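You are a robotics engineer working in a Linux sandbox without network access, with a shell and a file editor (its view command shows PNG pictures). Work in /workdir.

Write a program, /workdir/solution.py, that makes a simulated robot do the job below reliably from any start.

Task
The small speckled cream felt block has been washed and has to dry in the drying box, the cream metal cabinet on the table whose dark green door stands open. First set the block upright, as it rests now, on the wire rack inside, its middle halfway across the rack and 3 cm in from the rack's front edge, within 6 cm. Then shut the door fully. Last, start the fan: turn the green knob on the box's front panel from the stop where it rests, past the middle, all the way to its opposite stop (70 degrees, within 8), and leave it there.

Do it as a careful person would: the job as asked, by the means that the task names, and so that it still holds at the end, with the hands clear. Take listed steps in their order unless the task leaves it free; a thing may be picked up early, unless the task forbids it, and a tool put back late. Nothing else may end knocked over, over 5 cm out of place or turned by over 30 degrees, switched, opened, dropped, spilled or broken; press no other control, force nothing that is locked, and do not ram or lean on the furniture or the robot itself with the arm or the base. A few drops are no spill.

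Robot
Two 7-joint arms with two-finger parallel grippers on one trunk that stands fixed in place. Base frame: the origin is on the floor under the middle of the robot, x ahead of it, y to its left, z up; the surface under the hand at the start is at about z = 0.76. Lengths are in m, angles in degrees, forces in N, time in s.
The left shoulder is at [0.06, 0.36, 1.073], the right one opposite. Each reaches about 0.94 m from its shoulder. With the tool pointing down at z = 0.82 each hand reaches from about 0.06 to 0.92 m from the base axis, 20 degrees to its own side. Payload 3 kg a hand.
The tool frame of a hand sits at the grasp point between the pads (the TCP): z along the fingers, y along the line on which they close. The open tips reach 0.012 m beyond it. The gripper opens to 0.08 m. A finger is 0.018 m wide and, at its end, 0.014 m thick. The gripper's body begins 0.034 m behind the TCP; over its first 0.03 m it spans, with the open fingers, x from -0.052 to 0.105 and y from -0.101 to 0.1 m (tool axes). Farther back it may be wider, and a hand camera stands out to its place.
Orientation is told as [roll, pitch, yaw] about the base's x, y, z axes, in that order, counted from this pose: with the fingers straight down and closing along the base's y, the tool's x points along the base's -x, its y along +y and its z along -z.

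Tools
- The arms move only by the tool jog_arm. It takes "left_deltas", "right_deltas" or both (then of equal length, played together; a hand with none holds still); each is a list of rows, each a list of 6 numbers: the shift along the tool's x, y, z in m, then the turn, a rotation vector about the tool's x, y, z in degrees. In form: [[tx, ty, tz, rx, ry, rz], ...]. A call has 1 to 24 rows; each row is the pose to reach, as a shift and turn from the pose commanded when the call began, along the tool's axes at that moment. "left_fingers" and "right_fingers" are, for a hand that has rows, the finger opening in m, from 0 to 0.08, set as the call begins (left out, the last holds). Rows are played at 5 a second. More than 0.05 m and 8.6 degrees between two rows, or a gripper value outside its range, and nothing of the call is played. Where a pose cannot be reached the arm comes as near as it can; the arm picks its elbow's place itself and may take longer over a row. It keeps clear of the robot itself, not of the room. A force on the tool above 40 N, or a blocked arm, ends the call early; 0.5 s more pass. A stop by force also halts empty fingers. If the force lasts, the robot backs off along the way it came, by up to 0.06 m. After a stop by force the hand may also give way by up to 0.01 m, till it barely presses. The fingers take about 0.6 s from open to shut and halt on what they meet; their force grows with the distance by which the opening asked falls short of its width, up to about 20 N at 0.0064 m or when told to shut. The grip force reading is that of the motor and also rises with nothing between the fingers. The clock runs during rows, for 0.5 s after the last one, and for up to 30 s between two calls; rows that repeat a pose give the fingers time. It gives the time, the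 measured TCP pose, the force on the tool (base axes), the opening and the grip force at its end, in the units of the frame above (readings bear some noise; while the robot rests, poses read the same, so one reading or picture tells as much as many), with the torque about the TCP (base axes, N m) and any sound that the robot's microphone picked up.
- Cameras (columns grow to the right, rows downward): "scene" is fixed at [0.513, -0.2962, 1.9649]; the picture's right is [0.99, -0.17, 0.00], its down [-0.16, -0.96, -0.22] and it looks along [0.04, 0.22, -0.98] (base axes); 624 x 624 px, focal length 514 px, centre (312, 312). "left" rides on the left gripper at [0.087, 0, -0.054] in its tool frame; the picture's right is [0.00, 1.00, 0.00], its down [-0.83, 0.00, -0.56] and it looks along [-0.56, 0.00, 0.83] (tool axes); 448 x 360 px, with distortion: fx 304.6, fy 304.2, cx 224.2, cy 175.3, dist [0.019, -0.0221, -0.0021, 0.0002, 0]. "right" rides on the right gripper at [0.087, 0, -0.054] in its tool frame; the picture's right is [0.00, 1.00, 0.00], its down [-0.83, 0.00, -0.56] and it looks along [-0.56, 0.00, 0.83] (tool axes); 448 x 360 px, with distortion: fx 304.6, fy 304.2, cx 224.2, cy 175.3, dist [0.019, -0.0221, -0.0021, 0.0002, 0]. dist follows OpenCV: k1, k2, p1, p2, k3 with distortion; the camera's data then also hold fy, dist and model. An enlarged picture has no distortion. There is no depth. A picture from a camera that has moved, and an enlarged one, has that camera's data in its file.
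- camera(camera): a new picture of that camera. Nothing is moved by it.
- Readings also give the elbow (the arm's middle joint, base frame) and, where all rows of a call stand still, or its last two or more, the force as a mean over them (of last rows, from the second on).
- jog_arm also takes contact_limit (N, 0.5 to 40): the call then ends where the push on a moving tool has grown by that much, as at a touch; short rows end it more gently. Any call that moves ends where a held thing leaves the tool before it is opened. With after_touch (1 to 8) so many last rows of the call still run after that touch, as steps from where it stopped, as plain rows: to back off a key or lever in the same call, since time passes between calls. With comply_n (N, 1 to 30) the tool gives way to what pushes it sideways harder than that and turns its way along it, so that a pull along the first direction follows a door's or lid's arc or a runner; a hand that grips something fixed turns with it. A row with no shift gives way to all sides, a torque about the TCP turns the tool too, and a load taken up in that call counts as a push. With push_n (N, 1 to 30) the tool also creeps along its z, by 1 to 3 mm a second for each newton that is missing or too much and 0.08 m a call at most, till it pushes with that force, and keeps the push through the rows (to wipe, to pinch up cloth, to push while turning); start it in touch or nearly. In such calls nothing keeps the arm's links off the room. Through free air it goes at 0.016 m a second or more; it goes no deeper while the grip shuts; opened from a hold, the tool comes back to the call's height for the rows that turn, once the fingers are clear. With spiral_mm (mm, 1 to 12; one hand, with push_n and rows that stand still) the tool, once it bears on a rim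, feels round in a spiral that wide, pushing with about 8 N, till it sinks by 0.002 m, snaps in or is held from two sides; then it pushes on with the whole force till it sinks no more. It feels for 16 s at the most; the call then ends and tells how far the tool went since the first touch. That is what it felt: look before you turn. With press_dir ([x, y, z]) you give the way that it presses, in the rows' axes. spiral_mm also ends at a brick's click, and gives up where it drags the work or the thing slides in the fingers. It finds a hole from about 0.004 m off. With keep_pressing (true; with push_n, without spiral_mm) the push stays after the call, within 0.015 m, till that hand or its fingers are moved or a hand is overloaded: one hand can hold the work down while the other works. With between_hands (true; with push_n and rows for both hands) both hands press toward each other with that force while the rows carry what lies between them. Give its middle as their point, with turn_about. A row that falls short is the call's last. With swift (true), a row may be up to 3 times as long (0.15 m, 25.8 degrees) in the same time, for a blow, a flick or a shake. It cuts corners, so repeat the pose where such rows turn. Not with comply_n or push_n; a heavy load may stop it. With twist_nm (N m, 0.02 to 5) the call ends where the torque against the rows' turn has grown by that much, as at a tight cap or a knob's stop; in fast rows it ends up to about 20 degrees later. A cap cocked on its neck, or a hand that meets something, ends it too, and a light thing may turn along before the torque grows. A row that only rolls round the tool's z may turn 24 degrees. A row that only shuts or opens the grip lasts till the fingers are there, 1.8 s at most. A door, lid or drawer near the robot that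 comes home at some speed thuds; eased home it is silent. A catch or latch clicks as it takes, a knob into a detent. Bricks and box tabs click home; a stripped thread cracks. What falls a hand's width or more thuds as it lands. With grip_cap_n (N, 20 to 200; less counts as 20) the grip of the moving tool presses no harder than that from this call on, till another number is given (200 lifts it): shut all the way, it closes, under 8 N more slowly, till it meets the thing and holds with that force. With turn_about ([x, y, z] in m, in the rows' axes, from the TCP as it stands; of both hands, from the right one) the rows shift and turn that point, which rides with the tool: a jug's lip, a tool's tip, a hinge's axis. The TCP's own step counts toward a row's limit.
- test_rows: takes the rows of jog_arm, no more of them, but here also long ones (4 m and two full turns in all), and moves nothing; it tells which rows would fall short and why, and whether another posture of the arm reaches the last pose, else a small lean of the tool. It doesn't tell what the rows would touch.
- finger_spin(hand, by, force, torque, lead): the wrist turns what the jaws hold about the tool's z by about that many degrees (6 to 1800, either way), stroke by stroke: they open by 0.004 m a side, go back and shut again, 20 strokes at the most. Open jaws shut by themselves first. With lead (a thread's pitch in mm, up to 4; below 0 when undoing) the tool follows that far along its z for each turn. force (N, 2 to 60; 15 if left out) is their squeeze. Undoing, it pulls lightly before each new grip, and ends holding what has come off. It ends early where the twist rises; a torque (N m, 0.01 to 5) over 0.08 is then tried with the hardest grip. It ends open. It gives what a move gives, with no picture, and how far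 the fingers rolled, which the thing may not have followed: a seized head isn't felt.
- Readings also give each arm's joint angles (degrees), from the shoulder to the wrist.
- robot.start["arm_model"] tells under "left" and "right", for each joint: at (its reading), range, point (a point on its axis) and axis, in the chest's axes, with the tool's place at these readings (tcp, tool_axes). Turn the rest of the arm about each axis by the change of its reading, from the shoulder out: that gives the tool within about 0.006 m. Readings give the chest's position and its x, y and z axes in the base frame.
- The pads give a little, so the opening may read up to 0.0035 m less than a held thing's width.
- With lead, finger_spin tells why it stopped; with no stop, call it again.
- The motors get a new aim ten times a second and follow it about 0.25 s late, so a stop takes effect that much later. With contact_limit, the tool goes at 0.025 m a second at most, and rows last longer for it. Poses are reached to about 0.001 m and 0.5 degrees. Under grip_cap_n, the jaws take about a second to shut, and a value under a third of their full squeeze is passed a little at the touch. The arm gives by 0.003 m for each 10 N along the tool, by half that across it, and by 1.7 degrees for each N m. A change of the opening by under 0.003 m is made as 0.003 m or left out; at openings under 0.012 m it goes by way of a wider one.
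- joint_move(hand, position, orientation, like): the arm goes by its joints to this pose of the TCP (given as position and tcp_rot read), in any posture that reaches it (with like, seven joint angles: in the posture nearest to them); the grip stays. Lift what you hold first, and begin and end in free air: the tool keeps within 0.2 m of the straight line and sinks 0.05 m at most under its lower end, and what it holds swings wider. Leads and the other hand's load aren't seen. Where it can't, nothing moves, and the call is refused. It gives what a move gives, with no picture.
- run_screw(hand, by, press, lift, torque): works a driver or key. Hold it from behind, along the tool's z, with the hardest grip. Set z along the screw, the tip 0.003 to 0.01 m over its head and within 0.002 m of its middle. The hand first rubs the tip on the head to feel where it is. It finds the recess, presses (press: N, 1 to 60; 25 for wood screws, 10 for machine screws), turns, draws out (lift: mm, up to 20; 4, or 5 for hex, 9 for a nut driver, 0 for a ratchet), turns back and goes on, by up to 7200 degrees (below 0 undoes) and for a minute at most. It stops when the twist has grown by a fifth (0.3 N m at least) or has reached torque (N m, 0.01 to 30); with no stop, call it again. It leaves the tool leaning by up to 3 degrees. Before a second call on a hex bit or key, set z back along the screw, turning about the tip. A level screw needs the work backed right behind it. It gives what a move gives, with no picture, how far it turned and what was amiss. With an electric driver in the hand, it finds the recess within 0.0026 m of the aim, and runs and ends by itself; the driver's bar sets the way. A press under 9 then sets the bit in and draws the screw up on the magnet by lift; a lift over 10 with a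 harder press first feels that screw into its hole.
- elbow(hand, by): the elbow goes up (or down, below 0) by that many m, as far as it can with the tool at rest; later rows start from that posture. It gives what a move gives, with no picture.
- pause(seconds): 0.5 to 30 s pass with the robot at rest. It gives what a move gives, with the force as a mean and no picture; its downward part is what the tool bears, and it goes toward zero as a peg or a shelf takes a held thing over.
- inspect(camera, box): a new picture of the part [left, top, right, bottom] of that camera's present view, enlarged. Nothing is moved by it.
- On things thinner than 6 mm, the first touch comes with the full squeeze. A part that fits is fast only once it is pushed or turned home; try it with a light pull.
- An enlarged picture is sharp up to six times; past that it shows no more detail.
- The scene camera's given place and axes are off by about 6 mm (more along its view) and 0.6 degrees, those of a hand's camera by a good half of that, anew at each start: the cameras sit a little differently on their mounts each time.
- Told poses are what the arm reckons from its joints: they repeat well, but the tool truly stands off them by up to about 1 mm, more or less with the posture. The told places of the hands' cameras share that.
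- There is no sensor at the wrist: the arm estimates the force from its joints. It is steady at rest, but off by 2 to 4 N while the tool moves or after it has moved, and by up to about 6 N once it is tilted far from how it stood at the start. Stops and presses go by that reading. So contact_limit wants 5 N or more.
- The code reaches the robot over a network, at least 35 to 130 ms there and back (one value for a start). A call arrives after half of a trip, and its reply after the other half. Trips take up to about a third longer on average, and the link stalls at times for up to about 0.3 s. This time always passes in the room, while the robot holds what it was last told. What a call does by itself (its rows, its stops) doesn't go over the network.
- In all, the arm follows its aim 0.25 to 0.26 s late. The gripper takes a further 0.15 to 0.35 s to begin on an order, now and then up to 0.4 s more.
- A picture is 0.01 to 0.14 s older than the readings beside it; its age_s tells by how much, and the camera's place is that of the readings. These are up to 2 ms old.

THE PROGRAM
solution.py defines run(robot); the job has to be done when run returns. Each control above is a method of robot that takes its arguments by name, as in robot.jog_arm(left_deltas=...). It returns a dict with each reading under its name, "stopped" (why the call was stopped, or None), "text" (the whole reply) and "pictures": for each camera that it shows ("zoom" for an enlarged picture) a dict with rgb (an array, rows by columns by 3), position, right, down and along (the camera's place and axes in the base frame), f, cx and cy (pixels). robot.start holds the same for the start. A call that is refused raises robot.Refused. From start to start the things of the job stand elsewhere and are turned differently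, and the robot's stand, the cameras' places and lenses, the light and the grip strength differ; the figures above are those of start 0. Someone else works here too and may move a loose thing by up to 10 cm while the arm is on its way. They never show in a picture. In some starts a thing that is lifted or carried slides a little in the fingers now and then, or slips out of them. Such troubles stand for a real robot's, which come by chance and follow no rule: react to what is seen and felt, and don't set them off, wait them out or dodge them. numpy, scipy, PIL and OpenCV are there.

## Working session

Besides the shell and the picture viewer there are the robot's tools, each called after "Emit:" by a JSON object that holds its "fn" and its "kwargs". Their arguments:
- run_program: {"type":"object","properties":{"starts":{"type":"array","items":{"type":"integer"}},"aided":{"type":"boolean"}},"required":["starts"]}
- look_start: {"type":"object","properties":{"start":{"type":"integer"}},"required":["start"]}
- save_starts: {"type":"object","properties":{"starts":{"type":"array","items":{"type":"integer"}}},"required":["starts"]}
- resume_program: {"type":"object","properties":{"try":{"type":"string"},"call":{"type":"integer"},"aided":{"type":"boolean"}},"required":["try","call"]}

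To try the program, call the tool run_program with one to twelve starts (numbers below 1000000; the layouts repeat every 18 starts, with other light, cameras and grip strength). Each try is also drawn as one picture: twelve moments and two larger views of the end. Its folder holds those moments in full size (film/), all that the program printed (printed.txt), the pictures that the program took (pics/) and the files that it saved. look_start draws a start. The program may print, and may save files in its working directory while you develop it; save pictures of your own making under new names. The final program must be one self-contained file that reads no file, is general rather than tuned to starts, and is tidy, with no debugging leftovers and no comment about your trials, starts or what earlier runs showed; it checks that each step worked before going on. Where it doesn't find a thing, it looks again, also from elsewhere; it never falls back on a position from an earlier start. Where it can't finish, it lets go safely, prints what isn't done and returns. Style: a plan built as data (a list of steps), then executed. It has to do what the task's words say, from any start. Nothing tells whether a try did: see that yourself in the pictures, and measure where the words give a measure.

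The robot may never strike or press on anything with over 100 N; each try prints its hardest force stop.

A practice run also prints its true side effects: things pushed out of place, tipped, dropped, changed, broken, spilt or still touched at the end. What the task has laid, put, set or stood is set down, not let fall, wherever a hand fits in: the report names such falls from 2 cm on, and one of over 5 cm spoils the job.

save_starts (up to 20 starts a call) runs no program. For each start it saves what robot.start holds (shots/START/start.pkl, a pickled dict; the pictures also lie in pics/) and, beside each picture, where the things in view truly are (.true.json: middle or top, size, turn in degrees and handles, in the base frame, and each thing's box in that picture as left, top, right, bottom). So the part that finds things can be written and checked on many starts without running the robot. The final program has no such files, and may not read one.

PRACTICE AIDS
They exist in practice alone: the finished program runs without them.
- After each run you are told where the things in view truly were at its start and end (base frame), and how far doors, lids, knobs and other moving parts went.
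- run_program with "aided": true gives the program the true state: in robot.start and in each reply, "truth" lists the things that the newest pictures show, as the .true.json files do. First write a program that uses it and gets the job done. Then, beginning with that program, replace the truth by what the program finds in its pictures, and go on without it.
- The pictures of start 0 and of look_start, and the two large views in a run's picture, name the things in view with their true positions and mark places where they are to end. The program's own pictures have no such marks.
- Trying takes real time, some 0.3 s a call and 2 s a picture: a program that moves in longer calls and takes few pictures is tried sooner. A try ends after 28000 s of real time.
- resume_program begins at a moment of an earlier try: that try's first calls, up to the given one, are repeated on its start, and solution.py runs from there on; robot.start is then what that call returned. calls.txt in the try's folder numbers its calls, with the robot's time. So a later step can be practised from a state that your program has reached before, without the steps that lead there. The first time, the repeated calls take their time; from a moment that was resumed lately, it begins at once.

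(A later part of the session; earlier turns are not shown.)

```bash
cd /workdir && cat solution.py | head -420
```

```text
"""Dry the felt block: set it on the rack of the drying box, shut the door, start the fan.

Lengths are in m, angles in degrees. The box's frame has its origin on the table under the
door's hinge, x into the box, y to the left and z up.
"""
from collections import namedtuple
from itertools import product

import cv2
import numpy as np
from scipy.optimize import least_squares, minimize
from scipy.spatial.transform import Rotation

TABLE_Z = 0.76
TRAVEL_Z = TABLE_Z + 0.33           # a hand at this height passes over everything on the table
UPRIGHT_REACH = 0.75                # how far from its shoulder an arm works there with the fingers down
UP = np.array([0.0, 0.0, 1.0])
FINGERS_DOWN = np.diag([-1.0, 1.0, -1.0])
OPEN = 0.08
TOUCH_N = 8

BLOCK_SIZE = (0.05, 0.04, 0.028)
RACK_HEIGHT = 0.042
RACK_GOAL = (0.064, -0.138)         # halfway across the rack, 3 cm in from its front edge
KNOB_Y, KNOB_Z = -0.322, 0.08
KNOB_FACE_X = -0.011
KNOB_WIDTH, KNOB_DEPTH = 0.031, 0.007
KNOB_STOP = 35                      # each stop lies this far from the middle

# Solids as (lowest corner, highest corner): the box's walls in its own frame, the door's parts
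# in the door's frame (along the door from the hinge, outward, up), open fingers in the tool frame.
WALLS = [((0.014, -0.368, 0.228), (0.294, 0.002, 0.240)),
         ((0.014, -0.008, 0.012), (0.294, 0.002, 0.240)),
         ((0.014, -0.368, 0.012), (0.294, -0.268, 0.240))]
BODY = ((0.014, -0.3675, 0.0135), (0.295, 0.003, 0.2395))
DOOR_BARS = [((-0.002, -0.0085, 0.008), (0.274, -0.0025, 0.042)),
             ((-0.002, -0.0085, 0.211), (0.274, -0.0025, 0.239)),
             ((-0.002, -0.0085, 0.008), (0.025, -0.0025, 0.239)),
             ((0.237, -0.0085, 0.008), (0.274, -0.0025, 0.239))]
HANDLE = ((0.248, 0.0, 0.05), (0.260, 0.042, 0.20))
DOOR_PARTS = [((0.0, -0.012, 0.016), (0.274, 0.0, 0.238)), HANDLE]
FINGERS = [((-0.013, 0.037, -0.04), (0.013, 0.072, 0.014)),
           ((-0.013, -0.072, -0.04), (0.013, -0.037, 0.014))]

# Spheres (x, y, z, radius) in the tool frame that cover fingers, gripper, camera and wrist.
HAND = np.array([(0, y, z, 0.014) for y in (-0.045, 0.045) for z in (0.0, -0.02)]
                + [(0, y, z, 0.021) for y in np.linspace(-0.082, 0.082, 7) for z in (-0.053, -0.09)]
                + [(-0.04, 0, z, 0.017) for z in (-0.055, -0.075)]
                + [(0.094, 0, -0.066, 0.024)]
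                + [(0, 0, z, 0.05) for z in (-0.13, -0.17, -0.21, -0.25)])

Pose = namedtuple("Pose", "place axes")
Block = namedtuple("Block", "centre yaw size upright")


class Setback(Exception):
    """A step has not worked."""


class Collision(Setback):
    """A move through what should be free air has been stopped."""


# ---------------------------------------------------------------------------------- geometry

def wrap(angle, period=360):
    return (angle + period / 2) % period - period / 2


def spin(axis, angle):
    return Rotation.from_euler(axis, angle, degrees=True).as_matrix()


def tool_axes(heading, tilt=0, roll=0):
    """Fingers leaning by tilt toward heading; the camera trails at roll 0 and leads at 180."""
    return spin("z", heading) @ spin("y", -tilt) @ FINGERS_DOWN @ spin("z", roll)


def heading_of(axes):
    return np.degrees(np.arctan2(-axes[0, 1], axes[1, 1]))


def turn_between(a, b):
    """The rotation vector from axes a to axes b, told in a."""
    return Rotation.from_matrix(a.T @ b).as_rotvec(degrees=True)


def shifted(pose, by):
    return Pose(pose.place + by, pose.axes)


def at_height(pose, z):
    return shifted(pose, UP * (z - pose.place[2]))


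def backed(pose, distance):
    return shifted(pose, -distance * pose.axes[:, 2])


def between(a, b, step, turn):
    """Evenly spaced poses from a (left out) to b."""
    rotation = turn_between(a.axes, b.axes)
    count = int(max(np.linalg.norm(b.place - a.place) / step, np.linalg.norm(rotation) / turn)) + 1
    return [Pose(a.place + (b.place - a.place) * t,
                 a.axes @ Rotation.from_rotvec(rotation * t, degrees=True).as_matrix())
            for t in np.arange(1, count + 1) / count]


def hand_spheres(pose):
    return pose.place + HAND[:, :3] @ pose.axes.T


def door_axes(angle):
    """Columns: along the door, outward and up, in the box's frame."""
    s, c = np.sin(np.radians(angle)), np.cos(np.radians(angle))
    return np.array([[-s, -c, 0], [-c, s, 0], [0, 0, 1]])


def distance_to(points, solids):
    return np.min([np.linalg.norm(points - np.clip(points, low, high), axis=1)
                   for low, high in solids], axis=0)


class Box(namedtuple("Box", "x y yaw door")):
    """Where the drying box stands and how far its door is open."""

    def point(self, local):
        return np.asarray(local) @ spin("z", self.yaw).T + (self.x, self.y, TABLE_Z)

    def local(self, point):
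        return (np.asarray(point) - (self.x, self.y, TABLE_Z)) @ spin("z", self.yaw)

    def pose(self, local, heading=0, tilt=0, roll=0):
        return Pose(self.point(local), tool_axes(self.yaw + heading, tilt, roll))

    def holds(self, point, margin=0.0):
        x, y, _ = self.local(point)
        return bool(0.014 - margin < x < 0.294 and -0.268 < y < -0.008)

    def clearance(self, pose):
        """The least gap between a hand at this pose and the box or its door."""
        points = self.local(hand_spheres(pose))
        gaps = np.minimum(distance_to(points, WALLS),
                          distance_to(points @ door_axes(self.door), DOOR_PARTS))
        return np.min(gaps - HAND[:, 3])


# ----------------------------------------------------------------------------------- pictures

class View:
    """A picture, as maps of lightness and warmth, and the camera that took it."""

    def __init__(self, picture, tool=None):
        self.tool = tool
        self.place = np.array(picture["position"], float)
        self.axes = np.array([picture[name] for name in ("right", "down", "along")], float).T
        self.focus = np.array([picture["f"], picture.get("fy") or picture["f"]])
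        self.centre = np.array([picture["cx"], picture["cy"]])
        self.lens = np.zeros(5) if picture.get("dist") is None else picture["dist"]
        self.mount = np.zeros(6)
        logs = np.log(np.asarray(picture["rgb"], np.float32) + 8)
        self.light = logs.mean(axis=2)
        self.warmth = logs[..., 0] - logs[..., 2]

    def pixels(self, points):
        """Where points appear, allowing for the shift and turn of the camera on its mount."""
        local = (points - self.place) @ self.axes - self.mount[:3]
        local = local @ Rotation.from_rotvec(self.mount[3:], degrees=True).as_matrix()
        x, y = np.moveaxis(np.clip(local[..., :2] / np.maximum(local[..., 2:], 1e-6), -1.2, 1.2), -1, 0)
        k1, k2, p1, p2, k3 = self.lens
        r = x * x + y * y
        gain = 1 + r * (k1 + r * (k2 + r * k3)) + 2 * (p1 * y + p2 * x)
        return self.centre + self.focus * np.stack([x * gain + p2 * r, y * gain + p1 * r], axis=-1)

    def fingers_hide(self, points):
        if self.tool is None:
            return np.zeros(points.shape[:-1], bool)
        place, axes = self.tool
        return hidden((points - place) @ axes, (self.place - place) @ axes, FINGERS)


def sample(image, pixels):
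    """The image's values at a 2-D array of pixels, NaN outside it."""
    return cv2.remap(image, pixels.astype(np.float32), None, cv2.INTER_LINEAR, borderValue=np.nan)


def level_grid(low, high, z, cell):
    """Points on a level plane; rows run along y and columns along x."""
    x, y = np.meshgrid(np.arange(low[0], high[0], cell), np.arange(low[1], high[1], cell))
    return np.stack([x, y, np.full_like(x, z)], axis=-1)


def disc(across):
    return cv2.getStructuringElement(cv2.MORPH_ELLIPSE, (int(across) | 1,) * 2)


def hidden(points, eye, solids):
    """Whether a solid lies on the line from the eye to each point."""
    rays = points - eye + 1e-9
    result = np.zeros(points.shape[:-1], bool)
    for low, high in solids:
        a, b = (low - eye) / rays, (high - eye) / rays
        enter, leave = np.minimum(a, b).max(axis=-1), np.maximum(a, b).min(axis=-1)
        result |= (enter < np.minimum(leave, 0.98)) & (leave > 0)
    return result


# ------------------------------------------------------------------------ finding the cabinet

SEARCH_LOW, SEARCH_HIGH = np.array([0.1, -1.1]), np.array([1.55, 0.9])
MOUNT_ERROR = np.array([0.003] * 3 + [0.35] * 3)

# Points on the outline of a solid: their places, steps along the edge, steps to its darker side,
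# and whether they turn with the door.
Outline = namedtuple("Outline", "points along darkward on_door")
# Outline points with the pixels where their edges were found, and those edges' normals and strengths.
Match = namedtuple("Match", "view points on_door pixels normals strengths")
# The box and the right camera's mounting error, fitted to matches, each with its door angle.
Survey = namedtuple("Survey", "box mount matches")


def spot_cabinet(view):
    """The box's rough place, or None: a frame of dark bars hinged beside a light, even top."""
    cell, reach = 0.005, 100
    usual, layers = np.median(view.light), {}
    for z in (0.028, 0.08, 0.13, 0.18, 0.226, 0.24):
        light = sample(view.light, view.pixels(level_grid(SEARCH_LOW, SEARCH_HIGH, TABLE_Z + z, cell)))
        seen = np.isfinite(light)
        light[~seen] = usual
        dark = np.clip(cv2.morphologyEx(light, cv2.MORPH_BLACKHAT, disc(11)) / 0.6, 0, 1)
        layers[z] = cv2.GaussianBlur(dark * seen, (0, 0), 1)
    rough = cv2.morphologyEx(light, cv2.MORPH_GRADIENT, disc(5))
    layers["top"] = np.where(seen, (rough < 0.05) & (light > usual - 0.1), 0.5).astype(np.float32)

    def mean_at(layer, offsets):
        rows, columns = layers[layer].shape
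        shifts = reach + np.round(np.asarray(offsets)[:, :2] / cell).astype(int)
        return np.mean([layers[layer][j:j + rows - 2 * reach, i:i + columns - 2 * reach] for i, j in shifts], axis=0)

    def door_score(angle):
        def dark(z, alongs):
            return mean_at(z, [door_axes(angle) @ (along, -0.006, 0) for along in alongs])
        rails = sum(dark(z, np.linspace(0.01, 0.265, 18)) for z in (0.028, 0.226))
        stiles = sum(dark(z, (0.012, 0.256)) for z in (0.08, 0.13, 0.18)) / 3
        return rails + stiles - dark(0.226, (0.29, 0.30)) / 2

    top = np.array(list(product((0.04, 0.08, 0.12, 0.16), np.linspace(-0.34, -0.025, 8), [0])))
    doors = {angle: door_score(angle) for angle in range(20, 150, 2)}
    best_score, best = 2.8, None
    for yaw in range(-30, 31, 2):
        turn = spin("z", yaw).T
        body = mean_at("top", top @ turn) + mean_at(0.08, [(-0.005, KNOB_Y, 0)] @ turn) / 2
        for door in range(50, 112, 2):
            score = body + doors[door - yaw]
            if score.max() > best_score:
                j, i = np.unravel_index(score.argmax(), score.shape)
                best_score, best = score.max(), Box(*(SEARCH_LOW + cell * (reach + np.array([i, j]))), yaw, door)
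    return best


def cuboid_outline(solid, eye, darkward, spacing):
    """Rows of an Outline for the edges that bound a solid; darkward is 1 if it is dark, else -1."""
    low, high = np.array(solid)
    rows = []
    for axis, sides in product(range(3), product((-1, 1), repeat=2)):
        along = np.eye(3)[axis]
        outward = np.insert(sides, axis, 0)
        corner = np.where(outward > 0, high, low)
        if np.sum((eye - corner) * outward > 0) == 1:
            for t in np.arange(spacing / 2, (high - low)[axis] - 0.004, spacing):
                rows.append((corner + t * along, along, -darkward * outward))
    return rows


def knob_outline(eye):
    rows = []
    for angle in range(0, 360, 10):
        _, along, outward = spin("x", angle).T
        point = (KNOB_FACE_X, KNOB_Y, KNOB_Z) + KNOB_WIDTH / 2 * outward
        if (eye - point) @ outward > 0:
            point[0] += KNOB_DEPTH
        rows.append((point, along, -outward))
    return rows


def on_box(box, points, on_door):
    """Base-frame places of points given in the box's frame or, if on_door, in the door's."""
    return box.point(np.where(on_door[:, None], points @ door_axes(box.door).T, points))


def visible_outline(view, box):
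    eye, door = box.local(view.place), door_axes(box.door)
    fixed = cuboid_outline(BODY, eye, -1, 0.01) + knob_outline(eye)
    turning = [row for bar in DOOR_BARS for row in cuboid_outline(bar, eye @ door, 1, 0.01)]
    on_door = np.arange(len(fixed + turning)) >= len(fixed)
    points, along, darkward = np.array(fixed + turning).transpose(1, 0, 2)
    beside = on_box(box, points - 0.002 * darkward * np.where(on_door, 1, -1)[:, None], on_door)
    local = box.local(beside)
    free = ~(hidden(local @ door, eye @ door, DOOR_BARS + [HANDLE]) | hidden(local, eye, [BODY])
             | view.fingers_hide(beside))
    return Outline(points[free], along[free], darkward[free], on_door[free])


def match_outline(view, box, reach):
    """For points of the box's outline, the sharpest edge of the right sense within reach (m)."""
    points, along, darkward, on_door = visible_outline(view, box)
    places = on_box(box, points, on_door)
    pixels = view.pixels(places)
    tangents, aside = (view.pixels(on_box(box, points + 0.001 * step, on_door)) - pixels for step in (along, darkward))
    normals = tangents[:, ::-1] * (1, -1) / (np.linalg.norm(tangents, axis=1, keepdims=True) + 1e-9)
    normals *= np.sign(np.sum(normals * aside, axis=1, keepdims=True))
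    limits = 2 + reach * view.focus[0] / np.linalg.norm(places - view.place, axis=1)
    steps = np.arange(-np.ceil(limits.max()) - 1, limits.max() + 1.5, 0.5)
    grey = cv2.GaussianBlur(np.exp(view.light), (0, 0), 0.8)
    profiles = sample(grey, pixels[:, None] + steps[:, None] * normals[:, None])
    drops = np.nan_to_num(profiles[:, :-4] - profiles[:, 4:]) * np.maximum(0, 1 - (steps[2:-2] / limits[:, None]) ** 4)
    strengths = drops.max(axis=1) / grey.mean()
    found = strengths > 0.05
    pixels = pixels + steps[2:-2][drops.argmax(axis=1), None] * normals
    return Match(view, points[found], on_door[found], pixels[found], normals[found], strengths[found])


def misses(match, box, mount):
    """How far, in pixels, the matched edges lie from the box's outline."""
    match.view.mount = mount
    pixels = match.view.pixels(on_box(box, match.points, match.on_door))
    return np.sum((match.pixels - pixels) * match.normals, axis=1)


def adjust(survey, matches, doubt):
    """The survey fitted to its earlier matches and these; doubt is the door angle's uncertainty."""
    def misfit(values):
        box, mount = Box(*values[:4]), values[4:]
        pixels = np.concatenate([misses(match, box, mount) for match in matches]
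                                + [misses(match, box._replace(door=door), mount) for match, door in survey.matches])
        return np.r_[np.sign(pixels) * np.sqrt(np.log1p(pixels ** 2)) / 3,
                     mount / MOUNT_ERROR, (box.door - survey.box.door) / doubt]

    values = least_squares(misfit, np.r_[survey.box, survey.mount],
                           x_scale=np.r_[0.003, 0.003, 0.5, 0.5, MOUNT_ERROR]).x
    return survey._replace(box=Box(*values[:4]), mount=values[4:])


def refine(survey, views, reach, doubt, least):
    """The survey with these views taken in, or None unless each shows so many outline points."""
    for reach in np.geomspace(reach, 0.003, 4):
        for view in views:
            view.mount = survey.mount
        matches = [match_outline(view, survey.box, reach) for view in views]
        survey = adjust(survey, matches, doubt)
    if any(np.sum(np.abs(misses(match, survey.box, survey.mount)) < 1.5) < least for match in matches):
        return None
    return survey._replace(matches=survey.matches + [(match, survey.box.door) for match in matches])


def best_door_angle(view, box):
    """The angle at which the door's outline lies on the clearest edges, or None if there are few."""
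    def evidence(angle):
        match = match_outline(view, box._replace(door=angle), 0)
        return np.minimum(match.strengths[match.on_door], 0.3).sum()

    rough = max(np.arange(0, 112, 1.5), key=evidence)
    angle = max(np.maximum(0, rough + np.arange(-1, 1.1, 0.25)), key=evidence)
    return angle if evidence(angle) > 14 else None


# -------------------------------------------------------------------------- finding the block

REACHABLE_LOW, REACHABLE_HIGH = np.array([0.15, -0.85]), np.array([1.1, 0.8])
NARROW_STANCES = [(0.05, 0.028, 0.04), (0.04, 0.028, 0.05)]
FOOTINGS = (TABLE_Z, TABLE_Z + RACK_HEIGHT)
CORNERS = np.array(list(product((-0.5, 0.5), repeat=3)))
ROUNDING = 0.002                    # rounded edges make the block's outline this much smaller
FELT_RISE = 0.22                    # how much warmer the felt is than what it rests on


def along_ray(eye, points, z):
    """Where the lines from the eye through the points reach the height z."""
    return eye + (points - eye) * (z - eye[2]) / (points - eye)[..., 2:]


def warmth_map(view, grid):
    warmth = sample(cv2.GaussianBlur(view.warmth, (0, 0), 0.6), view.pixels(grid))
    seen = np.isfinite(warmth) & ~view.fingers_hide(grid)
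    warmth[~seen] = np.median(view.warmth)
    return warmth, seen


def warm_spots(view, z):
    """Small places on a level plane that are warmer in colour than all round, and by how much."""
    grid = level_grid(REACHABLE_LOW, REACHABLE_HIGH, z, 0.003)
    warmth = cv2.blur(warmth_map(view, grid)[0], (3, 3))
    rise = cv2.morphologyEx(warmth, cv2.MORPH_TOPHAT, disc(23))
    rise = cv2.GaussianBlur(cv2.erode(rise, disc(5)), (0, 0), 2)
    peaks = (rise == cv2.dilate(rise, disc(17))) & (rise > 0.3 * FELT_RISE) & (rise < 2 * FELT_RISE)
    return list(zip(grid[peaks], rise[peaks]))


def speckles_on_top(view, block):
    """The pattern of the block's upper face, squared up and freed of shading."""
    half = np.array(block.size) / 2
    grid = level_grid(0.002 - half, half - 0.002, half[2], 0.0005)
    warmth, _ = warmth_map(view, block.centre + grid @ spin("z", block.yaw).T)
    return cv2.GaussianBlur(warmth, (0, 0), 1) - cv2.GaussianBlur(warmth, (0, 0), 6)


def same_face(a, b):
    middle = b[8:-8, 8:-8]
    return max(cv2.matchTemplate(a, np.rot90(middle, quarters).copy(), cv2.TM_CCOEFF_NORMED).max()
               for quarters in (0, 2)) > 0.45


class Patch:
    """A level square round a warm spot, each cell rated 1 (speckled felt) to -1, or 0 if unseen."""

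    CELL, HALF = 0.0007, 0.07

    def __init__(self, view, spot):
        self.eye, self.spot = view.place + view.axes @ view.mount[:3], spot
        grid = level_grid(spot - self.HALF, spot + self.HALF, spot[2], self.CELL)
```

```bash
cd /workdir && sed -n 420,820p solution.py
```

```text
        grid = level_grid(spot - self.HALF, spot + self.HALF, spot[2], self.CELL)
        warmth, seen = warmth_map(view, grid)
        warmth = cv2.GaussianBlur(warmth, (0, 0), 0.7)
        radius = np.linalg.norm(grid - spot, axis=-1)
        core, around = radius < 0.013, np.median(warmth[radius > 0.04])
        ground = cv2.morphologyEx(warmth, cv2.MORPH_OPEN, disc(13))
        filled = cv2.morphologyEx(warmth, cv2.MORPH_CLOSE, disc(9))
        contrast = np.percentile((warmth - ground)[core], 90)
        speckles = (warmth - ground > 0.45 * contrast).astype(np.uint8)
        count = cv2.connectedComponents(speckles * (radius < 0.025))[0] - 1
        self.speckled = contrast > 0.09 and count >= 8 and 0.08 < warmth[core].mean() - around < 0.45
        felt = np.clip(5 * ((filled - around) / max(np.median(filled[core]) - around, 0.05) - 0.35), -1, 1)
        felt[(cv2.dilate(speckles, disc(11)) == 0) | (ground > np.median(ground[core]) + 0.25)] = -1
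        self.felt = (felt * seen).astype(np.float32)

    def cover(self, block):
        """The share of each cell that the block would hide."""
        corners = block.centre + (CORNERS * np.subtract(block.size, ROUNDING)) @ spin("z", block.yaw).T
        cells = (along_ray(self.eye, corners, self.spot[2]) - self.spot + self.HALF)[:, :2] / self.CELL
        mask = np.zeros(self.felt.shape, np.uint8)
        cv2.fillConvexPoly(mask, cv2.convexHull(np.round(16 * cells).astype(np.int32)), 255, cv2.LINE_AA, 4)
        return mask.astype(np.float32) / 255

    def fit(self, size, foot, yaws=range(0, 180, 15)):
        """How much felt a block of this stance and underside height can cover, and that block."""
        x, y, z = along_ray(self.eye, self.spot, foot + size[2] / 2)

        def block(values):
            return Block(np.array([x + values[0] / 1000, y + values[1] / 1000, z]), values[2], size, False)

        def loss(values):
            return -np.vdot(self.cover(block(values)), self.felt)

        start = min(product((-8, 0, 8), (-8, 0, 8), yaws), key=loss)
        simplex = start + np.vstack([np.zeros(3), np.diag([3, 3, 8])])
        best = minimize(loss, start, method="Nelder-Mead",
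                        options={"initial_simplex": simplex, "xatol": 0.3, "fatol": 5})
        return -best.fun, block(best.x)

    def confirms(self, block):
        """Whether the felt fills the block's outline and ends there."""
        inside = self.cover(block) > 0.5
        ring = (cv2.dilate(inside.astype(np.uint8), disc(21)) > 0) & ~inside
        return inside.any() and self.felt[inside].mean() > 0.55 and np.mean(self.felt[ring] > 0) < 0.4


# --------------------------------------------------------------------------------------- eyes

class Eyes:
    """Takes the pictures and answers the job's questions from them."""

    def __init__(self, robot):
        self.robot = robot
        self.survey = self.last_face = self.top_face = None

    def look(self, arm=None, window=None):
        """A view from an arm's camera or the scene camera, enlarged if a window is given."""
        camera = arm.side if arm else "scene"
        if window is None:
            picture = self.robot.camera(camera=camera)["pictures"][camera]
        else:
            picture = self.robot.inspect(camera=camera, box=window)["pictures"]["zoom"]
        view = View(picture, arm and arm.pose)
        if camera == "right" and self.survey:
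            view.mount = self.survey.mount
        return view

    def close_up(self, arm, view, spot):
        """The view itself if it is fine enough to show speckles at the spot, else an enlarged one."""
        scale = view.focus[0] / np.linalg.norm(spot - view.place)
        if scale > 1400:
            return view
        size = np.array(view.light.shape[::-1])
        half = size / 2 * np.clip(0.17 * scale / size.min(), 1 / 6, 0.6)
        middle = np.clip(view.pixels(spot), half, size - half)
        return self.look(arm, np.round(np.r_[middle - half, middle + half]).astype(int).tolist())

    def spot_box(self, arm=None):
        box = spot_cabinet(self.look(arm))
        self.survey = box and Survey(box, np.zeros(6), [])
        return box is not None

    def measure_box(self, views, reach, doubt=0.3, least=25):
        """Fit the box to new views, in which it lies within reach of where it is thought to be."""
        survey = refine(self.survey, views, reach, doubt, least)
        self.survey = survey or self.survey
        return survey is not None

    def door_angle(self, view):
        angle = best_door_angle(view, self.survey.box)
        if angle is None:
            raise Setback("the door cannot be made out")
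        self.survey = self.survey._replace(box=self.survey.box._replace(door=angle))
        return angle

    def find_block(self, arm, last):
        """The block as that camera sees it now, or None. Spots near its last place come first."""
        view, box = self.look(arm), self.survey.box

        def doubt(candidate):
            spot, rise, _ = candidate
            return abs(rise - FELT_RISE) + (min(np.linalg.norm(spot - last.centre), 0.25) if last else 0)

        spots = [(spot, rise, foot) for foot in FOOTINGS
                 for spot, rise in warm_spots(view, foot + 0.021)
                 if (box.holds(spot, 0.01) if foot > TABLE_Z else not box.holds(spot, -0.01))]
        for spot, _, foot in sorted(spots, key=doubt)[:7]:
            block = self.block_at(self.close_up(arm, view, spot), spot, foot)
            if block:
                return block
        return None

    def block_at(self, view, spot, foot):
        """The block at a warm spot, or None. It is upright if it shows the face that it first had on top."""
        patch = Patch(view, spot)
        if not patch.speckled:
            return None
        covered, block = patch.fit(BLOCK_SIZE, foot)
        self.last_face = speckles_on_top(view, block)
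        if self.top_face is None or same_face(self.last_face, self.top_face):
            block = block._replace(upright=True)
        else:
            fits = [(1.06 * covered, block)] + [patch.fit(size, foot) for size in NARROW_STANCES]
            _, block = max(fits, key=lambda fit: fit[0])
        return block if patch.confirms(block) else None

    def learn_top_face(self):
        if self.top_face is None:
            self.top_face = self.last_face

    def held_block_foot(self, arm):
        """The height of the held block's underside, from how large it looks; 0 if it is not seen."""
        view, (place, axes) = self.look(arm), arm.pose
        spots = [spot for spot, _ in warm_spots(view, place[2] + 0.005) if np.linalg.norm(spot - place) < 0.045]
        patches = [patch for patch in (Patch(view, spot) for spot in spots) if patch.speckled]
        if not patches:
            return 0
        yaw = heading_of(axes) + 90 * (arm.held_width > np.mean(BLOCK_SIZE[:2]))
        feet = place[2] - np.arange(0.008, 0.052, 0.003)
        return max(feet, key=lambda foot: patches[0].fit(BLOCK_SIZE, foot, [yaw])[0])

    def knob_angle(self, view):
        """The angle of the white bar on the knob's face, clockwise from up."""
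        if not self.measure_box([view], 0.005):
            raise Setback("the knob cannot be made out")
        right, up = np.meshgrid(*[np.linspace(-0.015, 0.015, 101)] * 2)
        face = np.stack([np.full_like(up, KNOB_FACE_X), KNOB_Y - right, KNOB_Z + up], axis=-1)
        light = sample(view.light, view.pixels(self.survey.box.point(face)))
        on_face = np.hypot(right, up) < 0.0135
        plain, brightest = np.percentile(light[on_face], (50, 98))
        if not brightest - plain > 0.4:
            raise Setback("the knob's pointer is not to be seen")
        _, labels, stats, _ = cv2.connectedComponentsWithStats(
            (on_face & (light > (plain + brightest) / 2)).astype(np.uint8))
        bar = labels == 1 + stats[1:, cv2.CC_STAT_AREA].argmax()
        (across, both), (_, upward) = np.cov(right[bar], up[bar])
        return np.degrees(np.arctan2(2 * both, upward - across)) / 2


# -------------------------------------------------------------------------------------- arms

class Arm:
    """One arm with its hand and camera. A move that falls short or loses the block raises Setback."""

    def __init__(self, robot, side, readings):
        self.robot, self.side, self.readings = robot, side, readings
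        self.sign = 1 if side == "right" else -1
        self.held_width = None
        model, chest = robot.start["arm_model"][side], np.array(robot.start["chest position"])
        self.model_joints = np.array(model["at"])
        self.limits = np.array(model["range"]).T
        self.pivots = chest + model["point"]
        self.shafts = np.array([a / np.linalg.norm(a) for a in np.array(model["axis"])])
        self.model_tool = Pose(chest + model["tcp"], np.array(model["tool_axes"]).T)
        self.shoulder = self.pivots[1]

    def read(self, name):
        return np.array(self.readings[f"{self.side}_{name}"])

    @property
    def pose(self):
        return Pose(self.read("position"), spin("xyz", self.read("tcp_rot")) @ FINGERS_DOWN)

    def forward(self, joints):
        """The tool's pose and the elbow's place at these joint angles."""
        turns = Rotation.from_rotvec(self.shafts * (joints - self.model_joints)[:, None], degrees=True)
        axes, shift, places = np.eye(3), np.zeros(3), []
        for pivot, turn in zip(self.pivots, turns.as_matrix()):
            places.append(axes @ pivot + shift)
            axes = axes @ turn
            shift = places[-1] - axes @ pivot
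        return Pose(axes @ self.model_tool.place + shift, axes @ self.model_tool.axes), places[3]

    def solve(self, pose, seed, keep):
        """Joint angles that reach the pose, with the joints in keep near the seed, or None."""
        low, high = self.limits
        seed = np.clip(seed, low + 2, high - 2)

        def misfit(joints):
            tool, _ = self.forward(joints)
            near_limit = np.maximum(0, 8 - np.minimum(joints - low, high - joints))
            return np.r_[300 * (tool.place - pose.place), 1.7 * turn_between(pose.axes, tool.axes),
                         0.02 * near_limit, 0.004 * (joints - seed)[list(keep)]]

        fit = least_squares(misfit, seed, bounds=(low + 1, high - 1), max_nfev=60)
        return fit.x if np.linalg.norm(fit.fun[:6]) < 0.5 else None

    def bearing(self, place):
        offset = place - self.shoulder
        return np.degrees(np.arctan2(offset[1], offset[0]))

    def reach(self, place):
        return np.linalg.norm((place - self.shoulder)[:2])

    def overhead(self, pose):
        """The pose raised to travel height and, if need be, drawn in to where the arm reaches there."""
        excess = max(0, self.reach(pose.place) - UPRIGHT_REACH)
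        pose = shifted(pose, -excess * spin("z", self.bearing(pose.place))[:, 0])
        return at_height(pose, max(TRAVEL_Z, pose.place[2]))

    def elbow_up(self, pose):
        """The plain posture for a pose with the fingers more or less down, or None."""
        bearing = self.bearing(pose.place)
        wrist = wrap(self.sign * (bearing - heading_of(pose.axes)) + 45) - 45
        return self.solve(pose, [self.sign * bearing, 25, 0, 105, 0, 50, wrist], keep=[2])

    def jog(self, rows, fingers=None, **options):
        """Play rows and tell whether they ran to their end."""
        if fingers is not None:
            options[f"{self.side}_fingers"] = float(fingers)
        options[f"{self.side}_deltas"] = np.asarray(rows, float).tolist()
        self.readings.update(self.robot.jog_arm(**options))
        stopped = self.readings["stopped"]
        if self.held_width is not None:
            if stopped:
                self.readings.update(self.robot.pause(seconds=0.5))
            if abs(self.read("opening") - self.held_width) > 0.005:
                self.held_width = None
                raise Setback("the block has slipped out of the fingers")
        return not stopped

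    def check_arrival(self, goal):
        if (np.linalg.norm(self.pose.place - goal.place) > 0.01
                or np.linalg.norm(turn_between(self.pose.axes, goal.axes)) > 5):
            raise Setback(f"the {self.side} hand has fallen short")

    def follow(self, *goals, step=0.03, turn=7, rows=24, **options):
        """Go along straight lines through the goals; False if the hand was stopped on the way."""
        way = [pose for a, b in zip((self.pose,) + goals, goals) for pose in between(a, b, step, turn)]
        for first in range(0, len(way), rows):
            here, part = self.pose, way[first:first + rows]
            if not self.jog([np.r_[(pose.place - here.place) @ here.axes, turn_between(here.axes, pose.axes)]
                             for pose in part], **options):
                return False
            self.check_arrival(part[-1])
        return True

    def move(self, *goals, **options):
        if not self.follow(*goals, **options):
            raise Collision(f"the {self.side} hand has met something")

    def touch(self, goal, force=TOUCH_N, step=0.008):
        """Creep toward the goal and tell whether something was touched."""
        return not self.follow(goal, step=step, contact_limit=force)

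    def swing(self, goal, posture):
        """Go through free air by the joints."""
        angles = Rotation.from_matrix(goal.axes @ FINGERS_DOWN).as_euler("xyz", degrees=True)
        self.readings.update(self.robot.joint_move(
            hand=self.side, position=goal.place.tolist(), orientation=angles.tolist(),
            like=posture.tolist()))
        if self.readings["stopped"]:
            raise Collision(f"the {self.side} arm has met something")
        self.check_arrival(goal)

    def set_fingers(self, opening):
        self.held_width = None
        self.jog(np.zeros((1, 6)), fingers=opening)
        return self.read("opening")

    def release(self):
        if not any(self.set_fingers(OPEN) > OPEN - 0.005 for _ in range(3)):
            raise Setback(f"the {self.side} hand does not open")


# ----------------------------------------------------------------------------------- the job

PARKED = {"left": Pose(np.array([0.42, 0.52, 1.17]), tool_axes(0)),
          "right": Pose(np.array([0.42, -0.36, 1.17]), tool_axes(0))}
SWEEP = [(side, Pose(np.array([0.5, y, TRAVEL_Z + 0.05]), tool_axes(0, tilt)))
         for side, y in (("right", -0.4), ("right", -0.05), ("left", 0.3)) for tilt in (5, -25)]
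CARRY_LIFT = 0.034
KNOB_OPENING = 0.05                 # the fingers pass between the knob and the door's handle

# Places in the box's frame.
FRONT_VIEW = ((-0.30, -0.17, 0.33), 0, 20)
DOOR_VIEW = ((-0.28, -0.15, 0.36), 30, 0)
TOP_VIEW = ((-0.11, -0.20, 0.35), 0, 6)
RELAY = (-0.40, 0.14)               # both hands reach the block here
LANE_X = -0.37                      # a hand passes the open door's end here
STAGE = (-0.07, -0.21)              # here the block is taken anew, by a hand that fits into the box
TIPPING = (-0.21, -0.21, 0.062)     # here the hand has room to roll a tumbled block over
MOUTH_X, LOAD_Y = -0.045, -0.134
LOAD_HEADING, LOAD_TILT = 15, 39
PUSH_RADIUS, PUSH_HEIGHT = 0.22, 0.225


class Job:
    """The steps of the job and what they have found out so far."""

    def __init__(self, robot):
        readings = dict(robot.start)
        self.left, self.right = Arm(robot, "left", readings), Arm(robot, "right", readings)
        self.eyes = Eyes(robot)
        self.block = None
        self.failed_headings = []
        self.leaning = False
        self.over_rack = None
        self.knob_way = self.knob_angle = 0

    @property
    def box(self):
        return self.eyes.survey and self.eyes.survey.box

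    # What the last pictures have shown.

    def block_in_reach(self):
        centre = self.block.centre
        return self.right.reach(centre) < UPRIGHT_REACH or self.box.local(centre)[1] < RELAY[1] + 0.03

    def block_at_mouth(self):
        x, y, _ = self.box.local(self.block.centre)
        return x > STAGE[0] - 0.04 and -0.24 < y < -0.10

    def block_upright(self):
        return self.block.upright

    def block_placed(self):
        x, y, _ = self.box.local(self.block.centre)
        deeper, aside = x - RACK_GOAL[0], y - RACK_GOAL[1]
        return self.block.upright and deeper > -0.02 and np.hypot(deeper, aside) < 0.035

    def door_shut(self):
        return self.box.door < 2

    def knob_at_far_stop(self):
        return self.knob_way * self.knob_angle > KNOB_STOP - 5

    # Getting about.

    def swing(self, arm, goal, posture=None):
        """Move by the joints, if the hand stays clear of the table and the box on that way."""
        posture = arm.elbow_up(goal) if posture is None else posture
        if posture is None:
            raise Setback(f"a place is beyond the {arm.side} arm's reach")
        for joints in np.linspace(arm.read("joint angles"), posture, 21)[1:]:
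            pose, _ = arm.forward(joints)
            if (np.min(hand_spheres(pose)[:, 2] - HAND[:, 3]) < TABLE_Z + 0.005
                    or self.box and self.box.clearance(pose) < 0.005):
                raise Setback(f"the {arm.side} hand's way is not free")
        arm.swing(goal, posture)

    def set_down(self, arm):
        """Lower the held block till it stands, then let go."""
        if arm.held_width is not None:
            arm.touch(at_height(arm.pose, FOOTINGS[self.box.holds(arm.pose.place)] + 0.011))
        arm.release()

    def withdraw(self, arm):
        """Let go and take the hand up to travel height."""
        if arm.held_width is not None or arm.read("opening") < OPEN - 0.005:
            self.set_down(arm)
        if arm is self.right and self.leaning:
            self.lean_out()
        if arm.pose.place[2] < TRAVEL_Z - 0.02:
            arm.move(arm.overhead(arm.pose), step=0.04)

    def park(self, arm):
        self.withdraw(arm)
        if np.linalg.norm(arm.pose.place - PARKED[arm.side].place) > 0.02:
            self.swing(arm, PARKED[arm.side])

    def travel(self, arm, goal):
        """Bring the hand over the goal at travel height, with the other arm out of the way."""
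        self.park(self.left if arm is self.right else self.right)
        self.withdraw(arm)
        self.swing(arm, arm.overhead(goal))

    # Looking.

    def view_from(self, where):
        self.travel(self.right, self.box.pose(*where))
        return self.eyes.look(self.right)

    def lookouts(self, *views):
        """Ready one camera after another; yields its arm, or None for the scene camera."""
        arms = {"left": self.left, "right": self.right}
        for arm in arms.values():
            self.withdraw(arm)
            if self.block and np.linalg.norm((arm.pose.place - self.block.centre)[:2]) < 0.15:
                yield arm
```

```bash
cd /workdir && sed -n 820,1201p solution.py
```

```text
                yield arm
        self.park(self.left)
        yield None
        self.park(self.right)
        yield None
        for side, pose in [("right", self.box.pose(*where)) for where in views] + SWEEP:
            self.travel(arms[side], pose)
            yield arms[side]

    def find_box(self):
        for arm in self.lookouts():
            if self.eyes.spot_box(arm) and self.right.elbow_up(self.box.pose(*FRONT_VIEW)) is not None:
                views = [self.view_from(FRONT_VIEW), self.view_from(DOOR_VIEW)]
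                if self.eyes.measure_box(views, 0.03, doubt=10, least=150):
                    return
            self.eyes.survey = None
        raise Setback("the drying box is not to be seen")

    def find_block(self):
        for arm in self.lookouts(FRONT_VIEW, DOOR_VIEW):
            seen = self.eyes.find_block(arm, self.block)
            if seen:
                self.block = seen
                return
        raise Setback("the felt block is not to be seen")

    def see_block(self, arm):
        """Look at the block with the hand's camera and tell how far it is from where it was."""
        seen = self.eyes.find_block(arm, self.block)
        if seen is None:
            raise Setback("the block is no longer where it was")
        moved = np.linalg.norm(seen.centre - self.block.centre)
        self.block = seen
        return moved

    # Carrying the block with the fingers down.

    def upright_grasp(self, arm):
        """The best heading and pose for taking the block from above, and its width in that grip."""
        options = []
        for quarter, skew in product(range(4), (0, -12, 12, -24, 24)):
            heading = wrap(self.block.yaw + 90 * quarter + skew)
            width = self.block.size[1 - quarter % 2]
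            pose = Pose(self.block.centre + 0.003 * UP, tool_axes(heading))
            gap = min(self.box.clearance(shifted(pose, UP * z)) for z in (0, 0.08, 0.16))
            if gap > 0.008 and -150 < arm.sign * (arm.bearing(pose.place) - heading) < 105:
                cost = (abs(wrap(heading - self.box.yaw)) / 90 + abs(skew) / 8 + 100 * max(0, 0.035 - gap)
                        + 50 * abs(width - BLOCK_SIZE[1]) + 3 * (width == BLOCK_SIZE[2])
                        + 2 * sum(abs(wrap(heading - failed, 180)) < 45 for failed in self.failed_headings))
                options.append((cost, heading, pose, width))
        if not options:
            raise Setback("there is no room for the hand at the block")
        return min(options, key=lambda option: option[0])[1:]

    def close_on_block(self, arm, width):
        opening = arm.set_fingers(0.0)
        least, most = (width, width) if self.block.upright else (min(BLOCK_SIZE), max(BLOCK_SIZE))
        if not least - 0.006 < opening < most + 0.003:
            arm.release()
            raise Setback("the fingers have not closed on the block")
        arm.held_width = opening
        self.eyes.learn_top_face()

    def take_from_above(self, arm):
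        self.travel(arm, self.upright_grasp(arm)[1])
        for height in (0.18, 0.05, 0.05, 0.05):
            goal = shifted(self.upright_grasp(arm)[1], height * UP)
            if min(self.box.clearance(pose) for pose in between(arm.pose, goal, 0.02, 7)) < 0.008:
                self.travel(arm, goal)
            arm.move(goal, step=0.04)
            if self.see_block(arm) < 0.006 and height < 0.1:
                break
        heading, grasp, width = self.upright_grasp(arm)
        if np.linalg.norm(turn_between(arm.pose.axes, grasp.axes)) > 20:
            raise Setback("the block has been turned")
        arm.move(shifted(grasp, 0.04 * UP))
        if arm.touch(grasp):
            self.failed_headings.append(heading)
            raise Setback("a finger has landed on something")
        self.close_on_block(arm, width)

    def carry(self, arm, route):
        """Take the block, carry it low along a route of (x, y, heading) and set it down."""
        self.take_from_above(arm)
        arm.move(shifted(arm.pose, CARRY_LIFT * UP), step=0.012)
        height = arm.pose.place[2] - TABLE_Z
        for x, y, heading in route:
            for part in between(arm.pose, self.box.pose((x, y, height), heading), 0.12, 32):
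                self.block = self.block._replace(centre=np.r_[part.place[:2], self.block.centre[2]])
                arm.move(part, step=0.025)
        self.set_down(arm)
        arm.move(shifted(arm.pose, 0.09 * UP))
        self.see_block(arm)

    def relay_block(self):
        x, y, _ = self.box.local(self.block.centre)
        self.carry(self.left, [(min(x, LANE_X), y, 0), (*RELAY, 0)])

    def stage_block(self):
        x, y, _ = self.box.local(self.block.centre)
        route = [(*STAGE, LOAD_HEADING)]
        if y > -0.13:
            route.insert(0, (LANE_X if y > 0 else min(x, STAGE[0]), STAGE[1], 0))
        if y > 0.05:
            route.insert(0, (LANE_X, min(y, 0.2), 0))
        self.carry(self.right, route)

    # Loading the block with a leaning hand.

    def leaning_pose(self, x, y, z):
        return self.box.pose((x, y, z), LOAD_HEADING, LOAD_TILT, 180)

    def under_hand(self):
        """The block as it should rest once it has left the leaning hand."""
        heading = self.box.yaw + LOAD_HEADING
        centre = self.right.pose.place + 0.008 * spin("z", heading)[:, 0]
        centre[2] = FOOTINGS[self.box.holds(centre)] + BLOCK_SIZE[2] / 2
        return Block(centre, heading, BLOCK_SIZE, True)

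    def gate(self):
        return self.box.pose((-0.175, -0.21, TRAVEL_Z - TABLE_Z), -20, 0, 180)

    def loading_posture(self, way):
        """The posture at the start of a way from which the arm can follow it to its end, or None."""
        twist = -35 - 0.8 * (self.box.yaw + LOAD_HEADING - self.right.bearing(way[-1].place))
        posture = self.right.solve(way[-1], [0, 60, 20, 70, twist, 5, -170 - twist], keep=[4])
        for a, b in zip(way[::-1], way[-2::-1]):
            for pose in between(a, b, 0.04, 10):
                if posture is not None:
                    posture = self.right.solve(pose, posture, keep=range(7))
        return posture

    def lean_in(self):
        """Bring the leaning hand before the box, in a posture that reaches the rack with some to spare."""
        entry = self.leaning_pose(STAGE[0] - 0.058, STAGE[1] - 0.012, 0.08)
        height = RACK_HEIGHT + 0.03
        for x in RACK_GOAL[0] - np.array([0.008, 0.013, 0.018, 0.022]):
            self.over_rack = self.leaning_pose(x, LOAD_Y, height)
            posture = self.loading_posture([entry, self.leaning_pose(MOUTH_X, LOAD_Y, height), self.over_rack])
            farthest = self.loading_posture([self.leaning_pose(x + 0.006, LOAD_Y, RACK_HEIGHT + 0.011)])
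            if posture is not None and farthest is not None:
                self.travel(self.right, self.gate())
                self.swing(self.right, entry, posture)
                self.leaning = True
                return
        raise Setback("the rack is beyond the arm's reach")

    def lean_out(self):
        x, y, z = self.box.local(self.right.pose.place)
        way = [self.leaning_pose(STAGE[0] - 0.058, STAGE[1] - 0.012, 0.09)]
        if x > MOUTH_X:
            way.insert(0, self.leaning_pose(MOUTH_X - 0.01, y, 0.074))
        self.right.move(*way, step=0.02)
        self.leaning = False
        self.swing(self.right, self.gate())

    def leaning_grasp(self):
        """The leaning hand's pose for taking the block, and its width in that grip."""
        offset = wrap(self.block.yaw - self.box.yaw - LOAD_HEADING, 90)
        heading = self.box.yaw + LOAD_HEADING + np.clip(offset, -12, 12)
        place = self.block.centre + 0.004 * UP - 0.008 * spin("z", heading)[:, 0]
        across = abs(wrap(self.block.yaw - heading, 180)) > 45
        return Pose(place, tool_axes(heading, LOAD_TILT, 180)), self.block.size[0 if across else 1]

    def over_block(self):
        """A pose short of the leaning grasp, low enough for the box, with the block in view."""
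        pose = backed(self.leaning_grasp()[0], 0.055)
        return at_height(pose, min(pose.place[2], TABLE_Z + 0.075))

    def aim_at_block(self):
        """Look at the block with the leaning hand till two looks agree."""
        arm = self.right
        if not self.leaning:
            self.lean_in()
        self.set_down(arm)
        for _ in range(4):
            arm.move(self.over_block(), step=0.02)
            moved = self.see_block(arm)
            if not self.block_at_mouth():
                raise Setback("the block no longer lies in front of the box")
            if moved < 0.008:
                return
        raise Setback("the block does not stay where it is")

    def take_leaning(self):
        grasp, width = self.leaning_grasp()
        self.right.move(self.over_block())
        if self.right.touch(grasp):
            raise Setback("a finger has landed on something")
        self.close_on_block(self.right, width)

    def tip_block_upright(self):
        """Roll a block that has tumbled back from the sill forward by a quarter turn."""
        arm = self.right
        self.take_leaning()
        x, y, z = self.box.local(arm.pose.place) + (-0.015, 0, 0.012)
        arm.move(self.leaning_pose(x, y, z), self.leaning_pose(min(x, STAGE[0]), y, max(z, TIPPING[2])), step=0.02)
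        self.leaning = False
        tilt = -30 if self.block.size == BLOCK_SIZE else -15
        arm.move(self.box.pose(TIPPING, LOAD_HEADING, tilt, 180), turn=5)
        self.set_down(arm)
        self.block = self.under_hand()
        self.stage_block()
        self.aim_at_block()

    def load_block(self):
        arm = self.right
        self.take_leaning()
        lifted = shifted(arm.pose, 0.012 * UP)
        if self.box.holds(self.block.centre):
            mouth = lifted
        else:
            mouth = self.leaning_pose(MOUTH_X, LOAD_Y, self.over_rack.place[2] - TABLE_Z)
            lifted = Pose(lifted.place + (mouth.place - lifted.place) * (0.7, 0.7, 0), lifted.axes)
        try:
            arm.move(lifted, mouth, step=0.02)
            if self.eyes.held_block_foot(arm) < TABLE_Z + RACK_HEIGHT + 0.004:
                self.set_down(arm)
                raise Setback("the block has slid in the fingers")
            if arm.touch(self.over_rack, step=0.02):
                arm.move(shifted(arm.pose, 0.005 * UP), shifted(mouth, 0.005 * UP), step=0.012)
                self.set_down(arm)
                raise Setback("the block has met something on its way in")
            self.set_down(arm)
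        finally:
            self.block = self.under_hand()
        self.aim_at_block()

    # The door.

    def pusher(self, angle, gap=0.0, height=PUSH_HEIGHT):
        """The shut fingers' pose at the door's top rail, for a door open by this angle."""
        tilt = 40 * np.clip(1 - angle / 88, 0, 1)
        tip = 0.009 * np.cos(np.radians(tilt)) + 0.012 * np.sin(np.radians(tilt))
        return self.box.pose(door_axes(angle) @ (PUSH_RADIUS, tip + gap, height), -angle, tilt)

    def shut_door(self):
        arm = self.right
        angle = self.eyes.door_angle(self.view_from(DOOR_VIEW))
        if angle < 45:
            angle = self.eyes.door_angle(self.view_from(TOP_VIEW))
        self.travel(arm, self.pusher(angle, 0.03))
        arm.move(self.pusher(angle, 0.03, 0.27), fingers=0.0)
        try:
            if arm.touch(self.pusher(angle, 0.03), step=0.02):
                raise Setback("the hand has landed on the door")
            if angle > 6:
                arm.move(*[self.pusher(a) for a in np.r_[np.arange(angle, 20, -4), 20:6:-2.5, 6] if a <= angle])
            arm.move(self.pusher(3), step=0.003)
            touched = arm.touch(self.pusher(0, -0.008), force=6, step=0.0015)
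            gap = self.box.local(self.pusher(0).place)[0] - self.box.local(arm.pose.place)[0]
        finally:
            arm.move(shifted(arm.pose, 0.03 * np.cross(UP, arm.pose.axes[:, 1])))
        arm.move(self.pusher(0, 0.05, 0.28), fingers=OPEN)
        if not touched or gap > 0.007:
            raise Setback("the door has not come home")
        self.eyes.door_angle(self.view_from(TOP_VIEW))

    # The knob.

    def at_knob(self, distance, roll=0):
        """A level hand on the knob's axis, this far short of gripping it."""
        return self.box.pose((KNOB_FACE_X - 0.003 - distance, KNOB_Y, KNOB_Z), 0, 89.5, 180 + roll)

    def knob_posture(self, pose):
        """Elbow out if that keeps it on the robot's side of the box's end, else elbow in."""
        posture = self.right.solve(pose, [-25, 45, 10, 100, 150, 55, 0], keep=[2])
        if posture is None or self.box.local(self.right.forward(posture)[1])[1] < KNOB_Y + 0.03:
            posture = self.right.solve(pose, [55, 70, -55, 100, -155, 50, 45], keep=[2])
        if posture is None:
            raise Setback("the knob is beyond the arm's reach")
        return posture

    def face_knob(self):
        """Turn the wrist over high above the table, then come down level in short stages."""
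        arm, goal = self.right, self.at_knob(0.11)
        low = self.knob_posture(goal)
        self.travel(arm, self.box.pose((-0.25, -0.22, 0.36), 0, 20))
        high = low + (arm.read("joint angles") - low) * np.array([0.75] * 4 + [0] * 3)
        self.swing(arm, arm.forward(high)[0], high)
        stages = between(arm.pose, goal, 0.09, 30)
        for pose, seed in zip(stages, np.linspace(high, low, len(stages) + 1)[1:]):
            posture = arm.solve(pose, seed, keep=[2])
            if posture is None:
                raise Setback("the way down to the knob is beyond the arm's reach")
            self.swing(arm, pose, posture)
        if not self.eyes.measure_box([self.eyes.look(arm)], 0.008):
            raise Setback("the front panel cannot be made out")

    def read_knob(self):
        self.right.move(self.at_knob(0.05), fingers=OPEN)
        self.knob_angle = self.eyes.knob_angle(self.eyes.look(self.right))
        self.knob_way = self.knob_way or -np.sign(self.knob_angle)

    def twist_knob(self, sweep, pace):
        """Grip the knob and turn it on by sweep, at pace degrees a row, or till it meets its stop."""
        arm, roll = self.right, self.knob_way * sweep / 2
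        arm.move(self.at_knob(0.02, -roll), fingers=KNOB_OPENING)
        if arm.touch(self.at_knob(0, -roll)):
            raise Setback("the hand has met something at the knob")
        try:
            if abs(arm.set_fingers(0.0) - KNOB_WIDTH) > 0.005:
                raise Setback("the fingers have not closed on the knob")
            arm.follow(self.at_knob(0, roll), turn=pace, twist_nm=0.4)
        finally:
            arm.set_fingers(KNOB_OPENING)

    def turn_knob(self):
        """Turn most of the way in one grip, then slowly into the stop in another."""
        self.read_knob()
        remaining = KNOB_STOP - self.knob_way * self.knob_angle
        if remaining > 30:
            self.twist_knob(remaining - 18, 2.5)
            remaining = 18
        self.twist_knob(remaining + 10, 1.25)
        self.right.move(backed(self.right.pose, 0.02))
        self.read_knob()

    def leave_knob(self):
        self.right.move(self.at_knob(0.12))

    def let_go(self):
        """Put down whatever is held and open the hands, as far as that can be done."""
        for arm in (self.right, self.left):
            try:
                self.set_down(arm)
                arm.touch(backed(arm.pose, 0.025))
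            except (Setback, arm.robot.Refused):
                arm.set_fingers(OPEN)



# ---------------------------------------------------------------------------------- the plan

# An action raises Setback where it fails. A step with a goal is left out if that holds already,
# and has worked only if it holds afterwards. After a setback the plan goes on at "back_to".
Step = namedtuple("Step", "name action goal back_to tries")

PLAN = [
    Step("find the drying box", Job.find_box, None, "find the drying box", 3),
    Step("find the block", Job.find_block, None, "find the block", 3),
    Step("pass the block to the right arm", Job.relay_block, Job.block_in_reach, "find the block", 8),
    Step("bring the block to the box", Job.stage_block, Job.block_at_mouth, "find the block", 10),
    Step("aim at the block", Job.aim_at_block, None, "find the block", 5),
    Step("stand the block upright", Job.tip_block_upright, Job.block_upright, "find the block", 6),
    Step("set the block on the rack", Job.load_block, Job.block_placed, "aim at the block", 10),
    Step("shut the door", Job.shut_door, Job.door_shut, "shut the door", 3),
    Step("face the knob", Job.face_knob, None, "face the knob", 2),
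    Step("turn the knob to its far stop", Job.turn_knob, Job.knob_at_far_stop, "turn the knob to its far stop", 4),
    Step("take the hand clear", Job.leave_knob, None, "take the hand clear", 2),
]
MOST_COLLISIONS = 2


def perform(step, job):
    if step.goal and step.goal(job):
        return
    step.action(job)
    if step.goal and not step.goal(job):
        raise Setback("the last picture does not show it done")


def run(robot):
    job = Job(robot)
    names = [step.name for step in PLAN]
    setbacks = dict.fromkeys(names, 0)
    index = collisions = 0
    while index < len(PLAN):
        step = PLAN[index]
        try:
            perform(step, job)
            index += 1
        except (Setback, robot.Refused) as reason:
            print(f"Could not {step.name}: {reason}.")
            setbacks[step.name] += 1
            collisions += isinstance(reason, Collision)
            if setbacks[step.name] >= step.tries or collisions >= MOST_COLLISIONS:
                job.let_go()
                print("Not done: " + "; ".join(names[index:]) + ".")
                return
            index = names.index(step.back_to)
    print("The block is on the rack, the door is shut and the knob is at its far stop.")
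```

```bash
cd /workdir && ls runs | tail -40; for r in 020_start125 020_start540014 020_start180013; do echo == $r; ls runs/$r; cat runs/$r/printed.txt; done
```

```text
014_start2
014_start3
015_start0
015_start11
015_start3
016_start13
016_start16
016_start4
016_start9
017_start12
017_start13
017_start5
017_start9
018_start12
018_start13
018_start9
019_start108
019_start109
019_start110
019_start111
019_start112
019_start113
019_start114
019_start115
019_start116
019_start117
019_start118
019_start119
020_start120
020_start121
020_start122
020_start123
020_start124
020_start125
020_start180013
020_start18012
020_start3617
020_start540014
020_start72015
020_start900016
== 020_start125
calls.txt
film
film.png
pics
printed.txt
solution.py
Could not aim at the block: it found no way there; nothing moved.
The block is on the rack, the door is shut and the knob is at its far stop.
== 020_start540014
calls.txt
film
film.png
pics
printed.txt
solution.py
Could not aim at the block: it found no way there; nothing moved.
The block is on the rack, the door is shut and the knob is at its far stop.
== 020_start180013
calls.txt
film
film.png
pics
printed.txt
solution.py
Could not shut the door: the last picture does not show it done.
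The block is on the rack, the door is shut and the knob is at its far stop.
```

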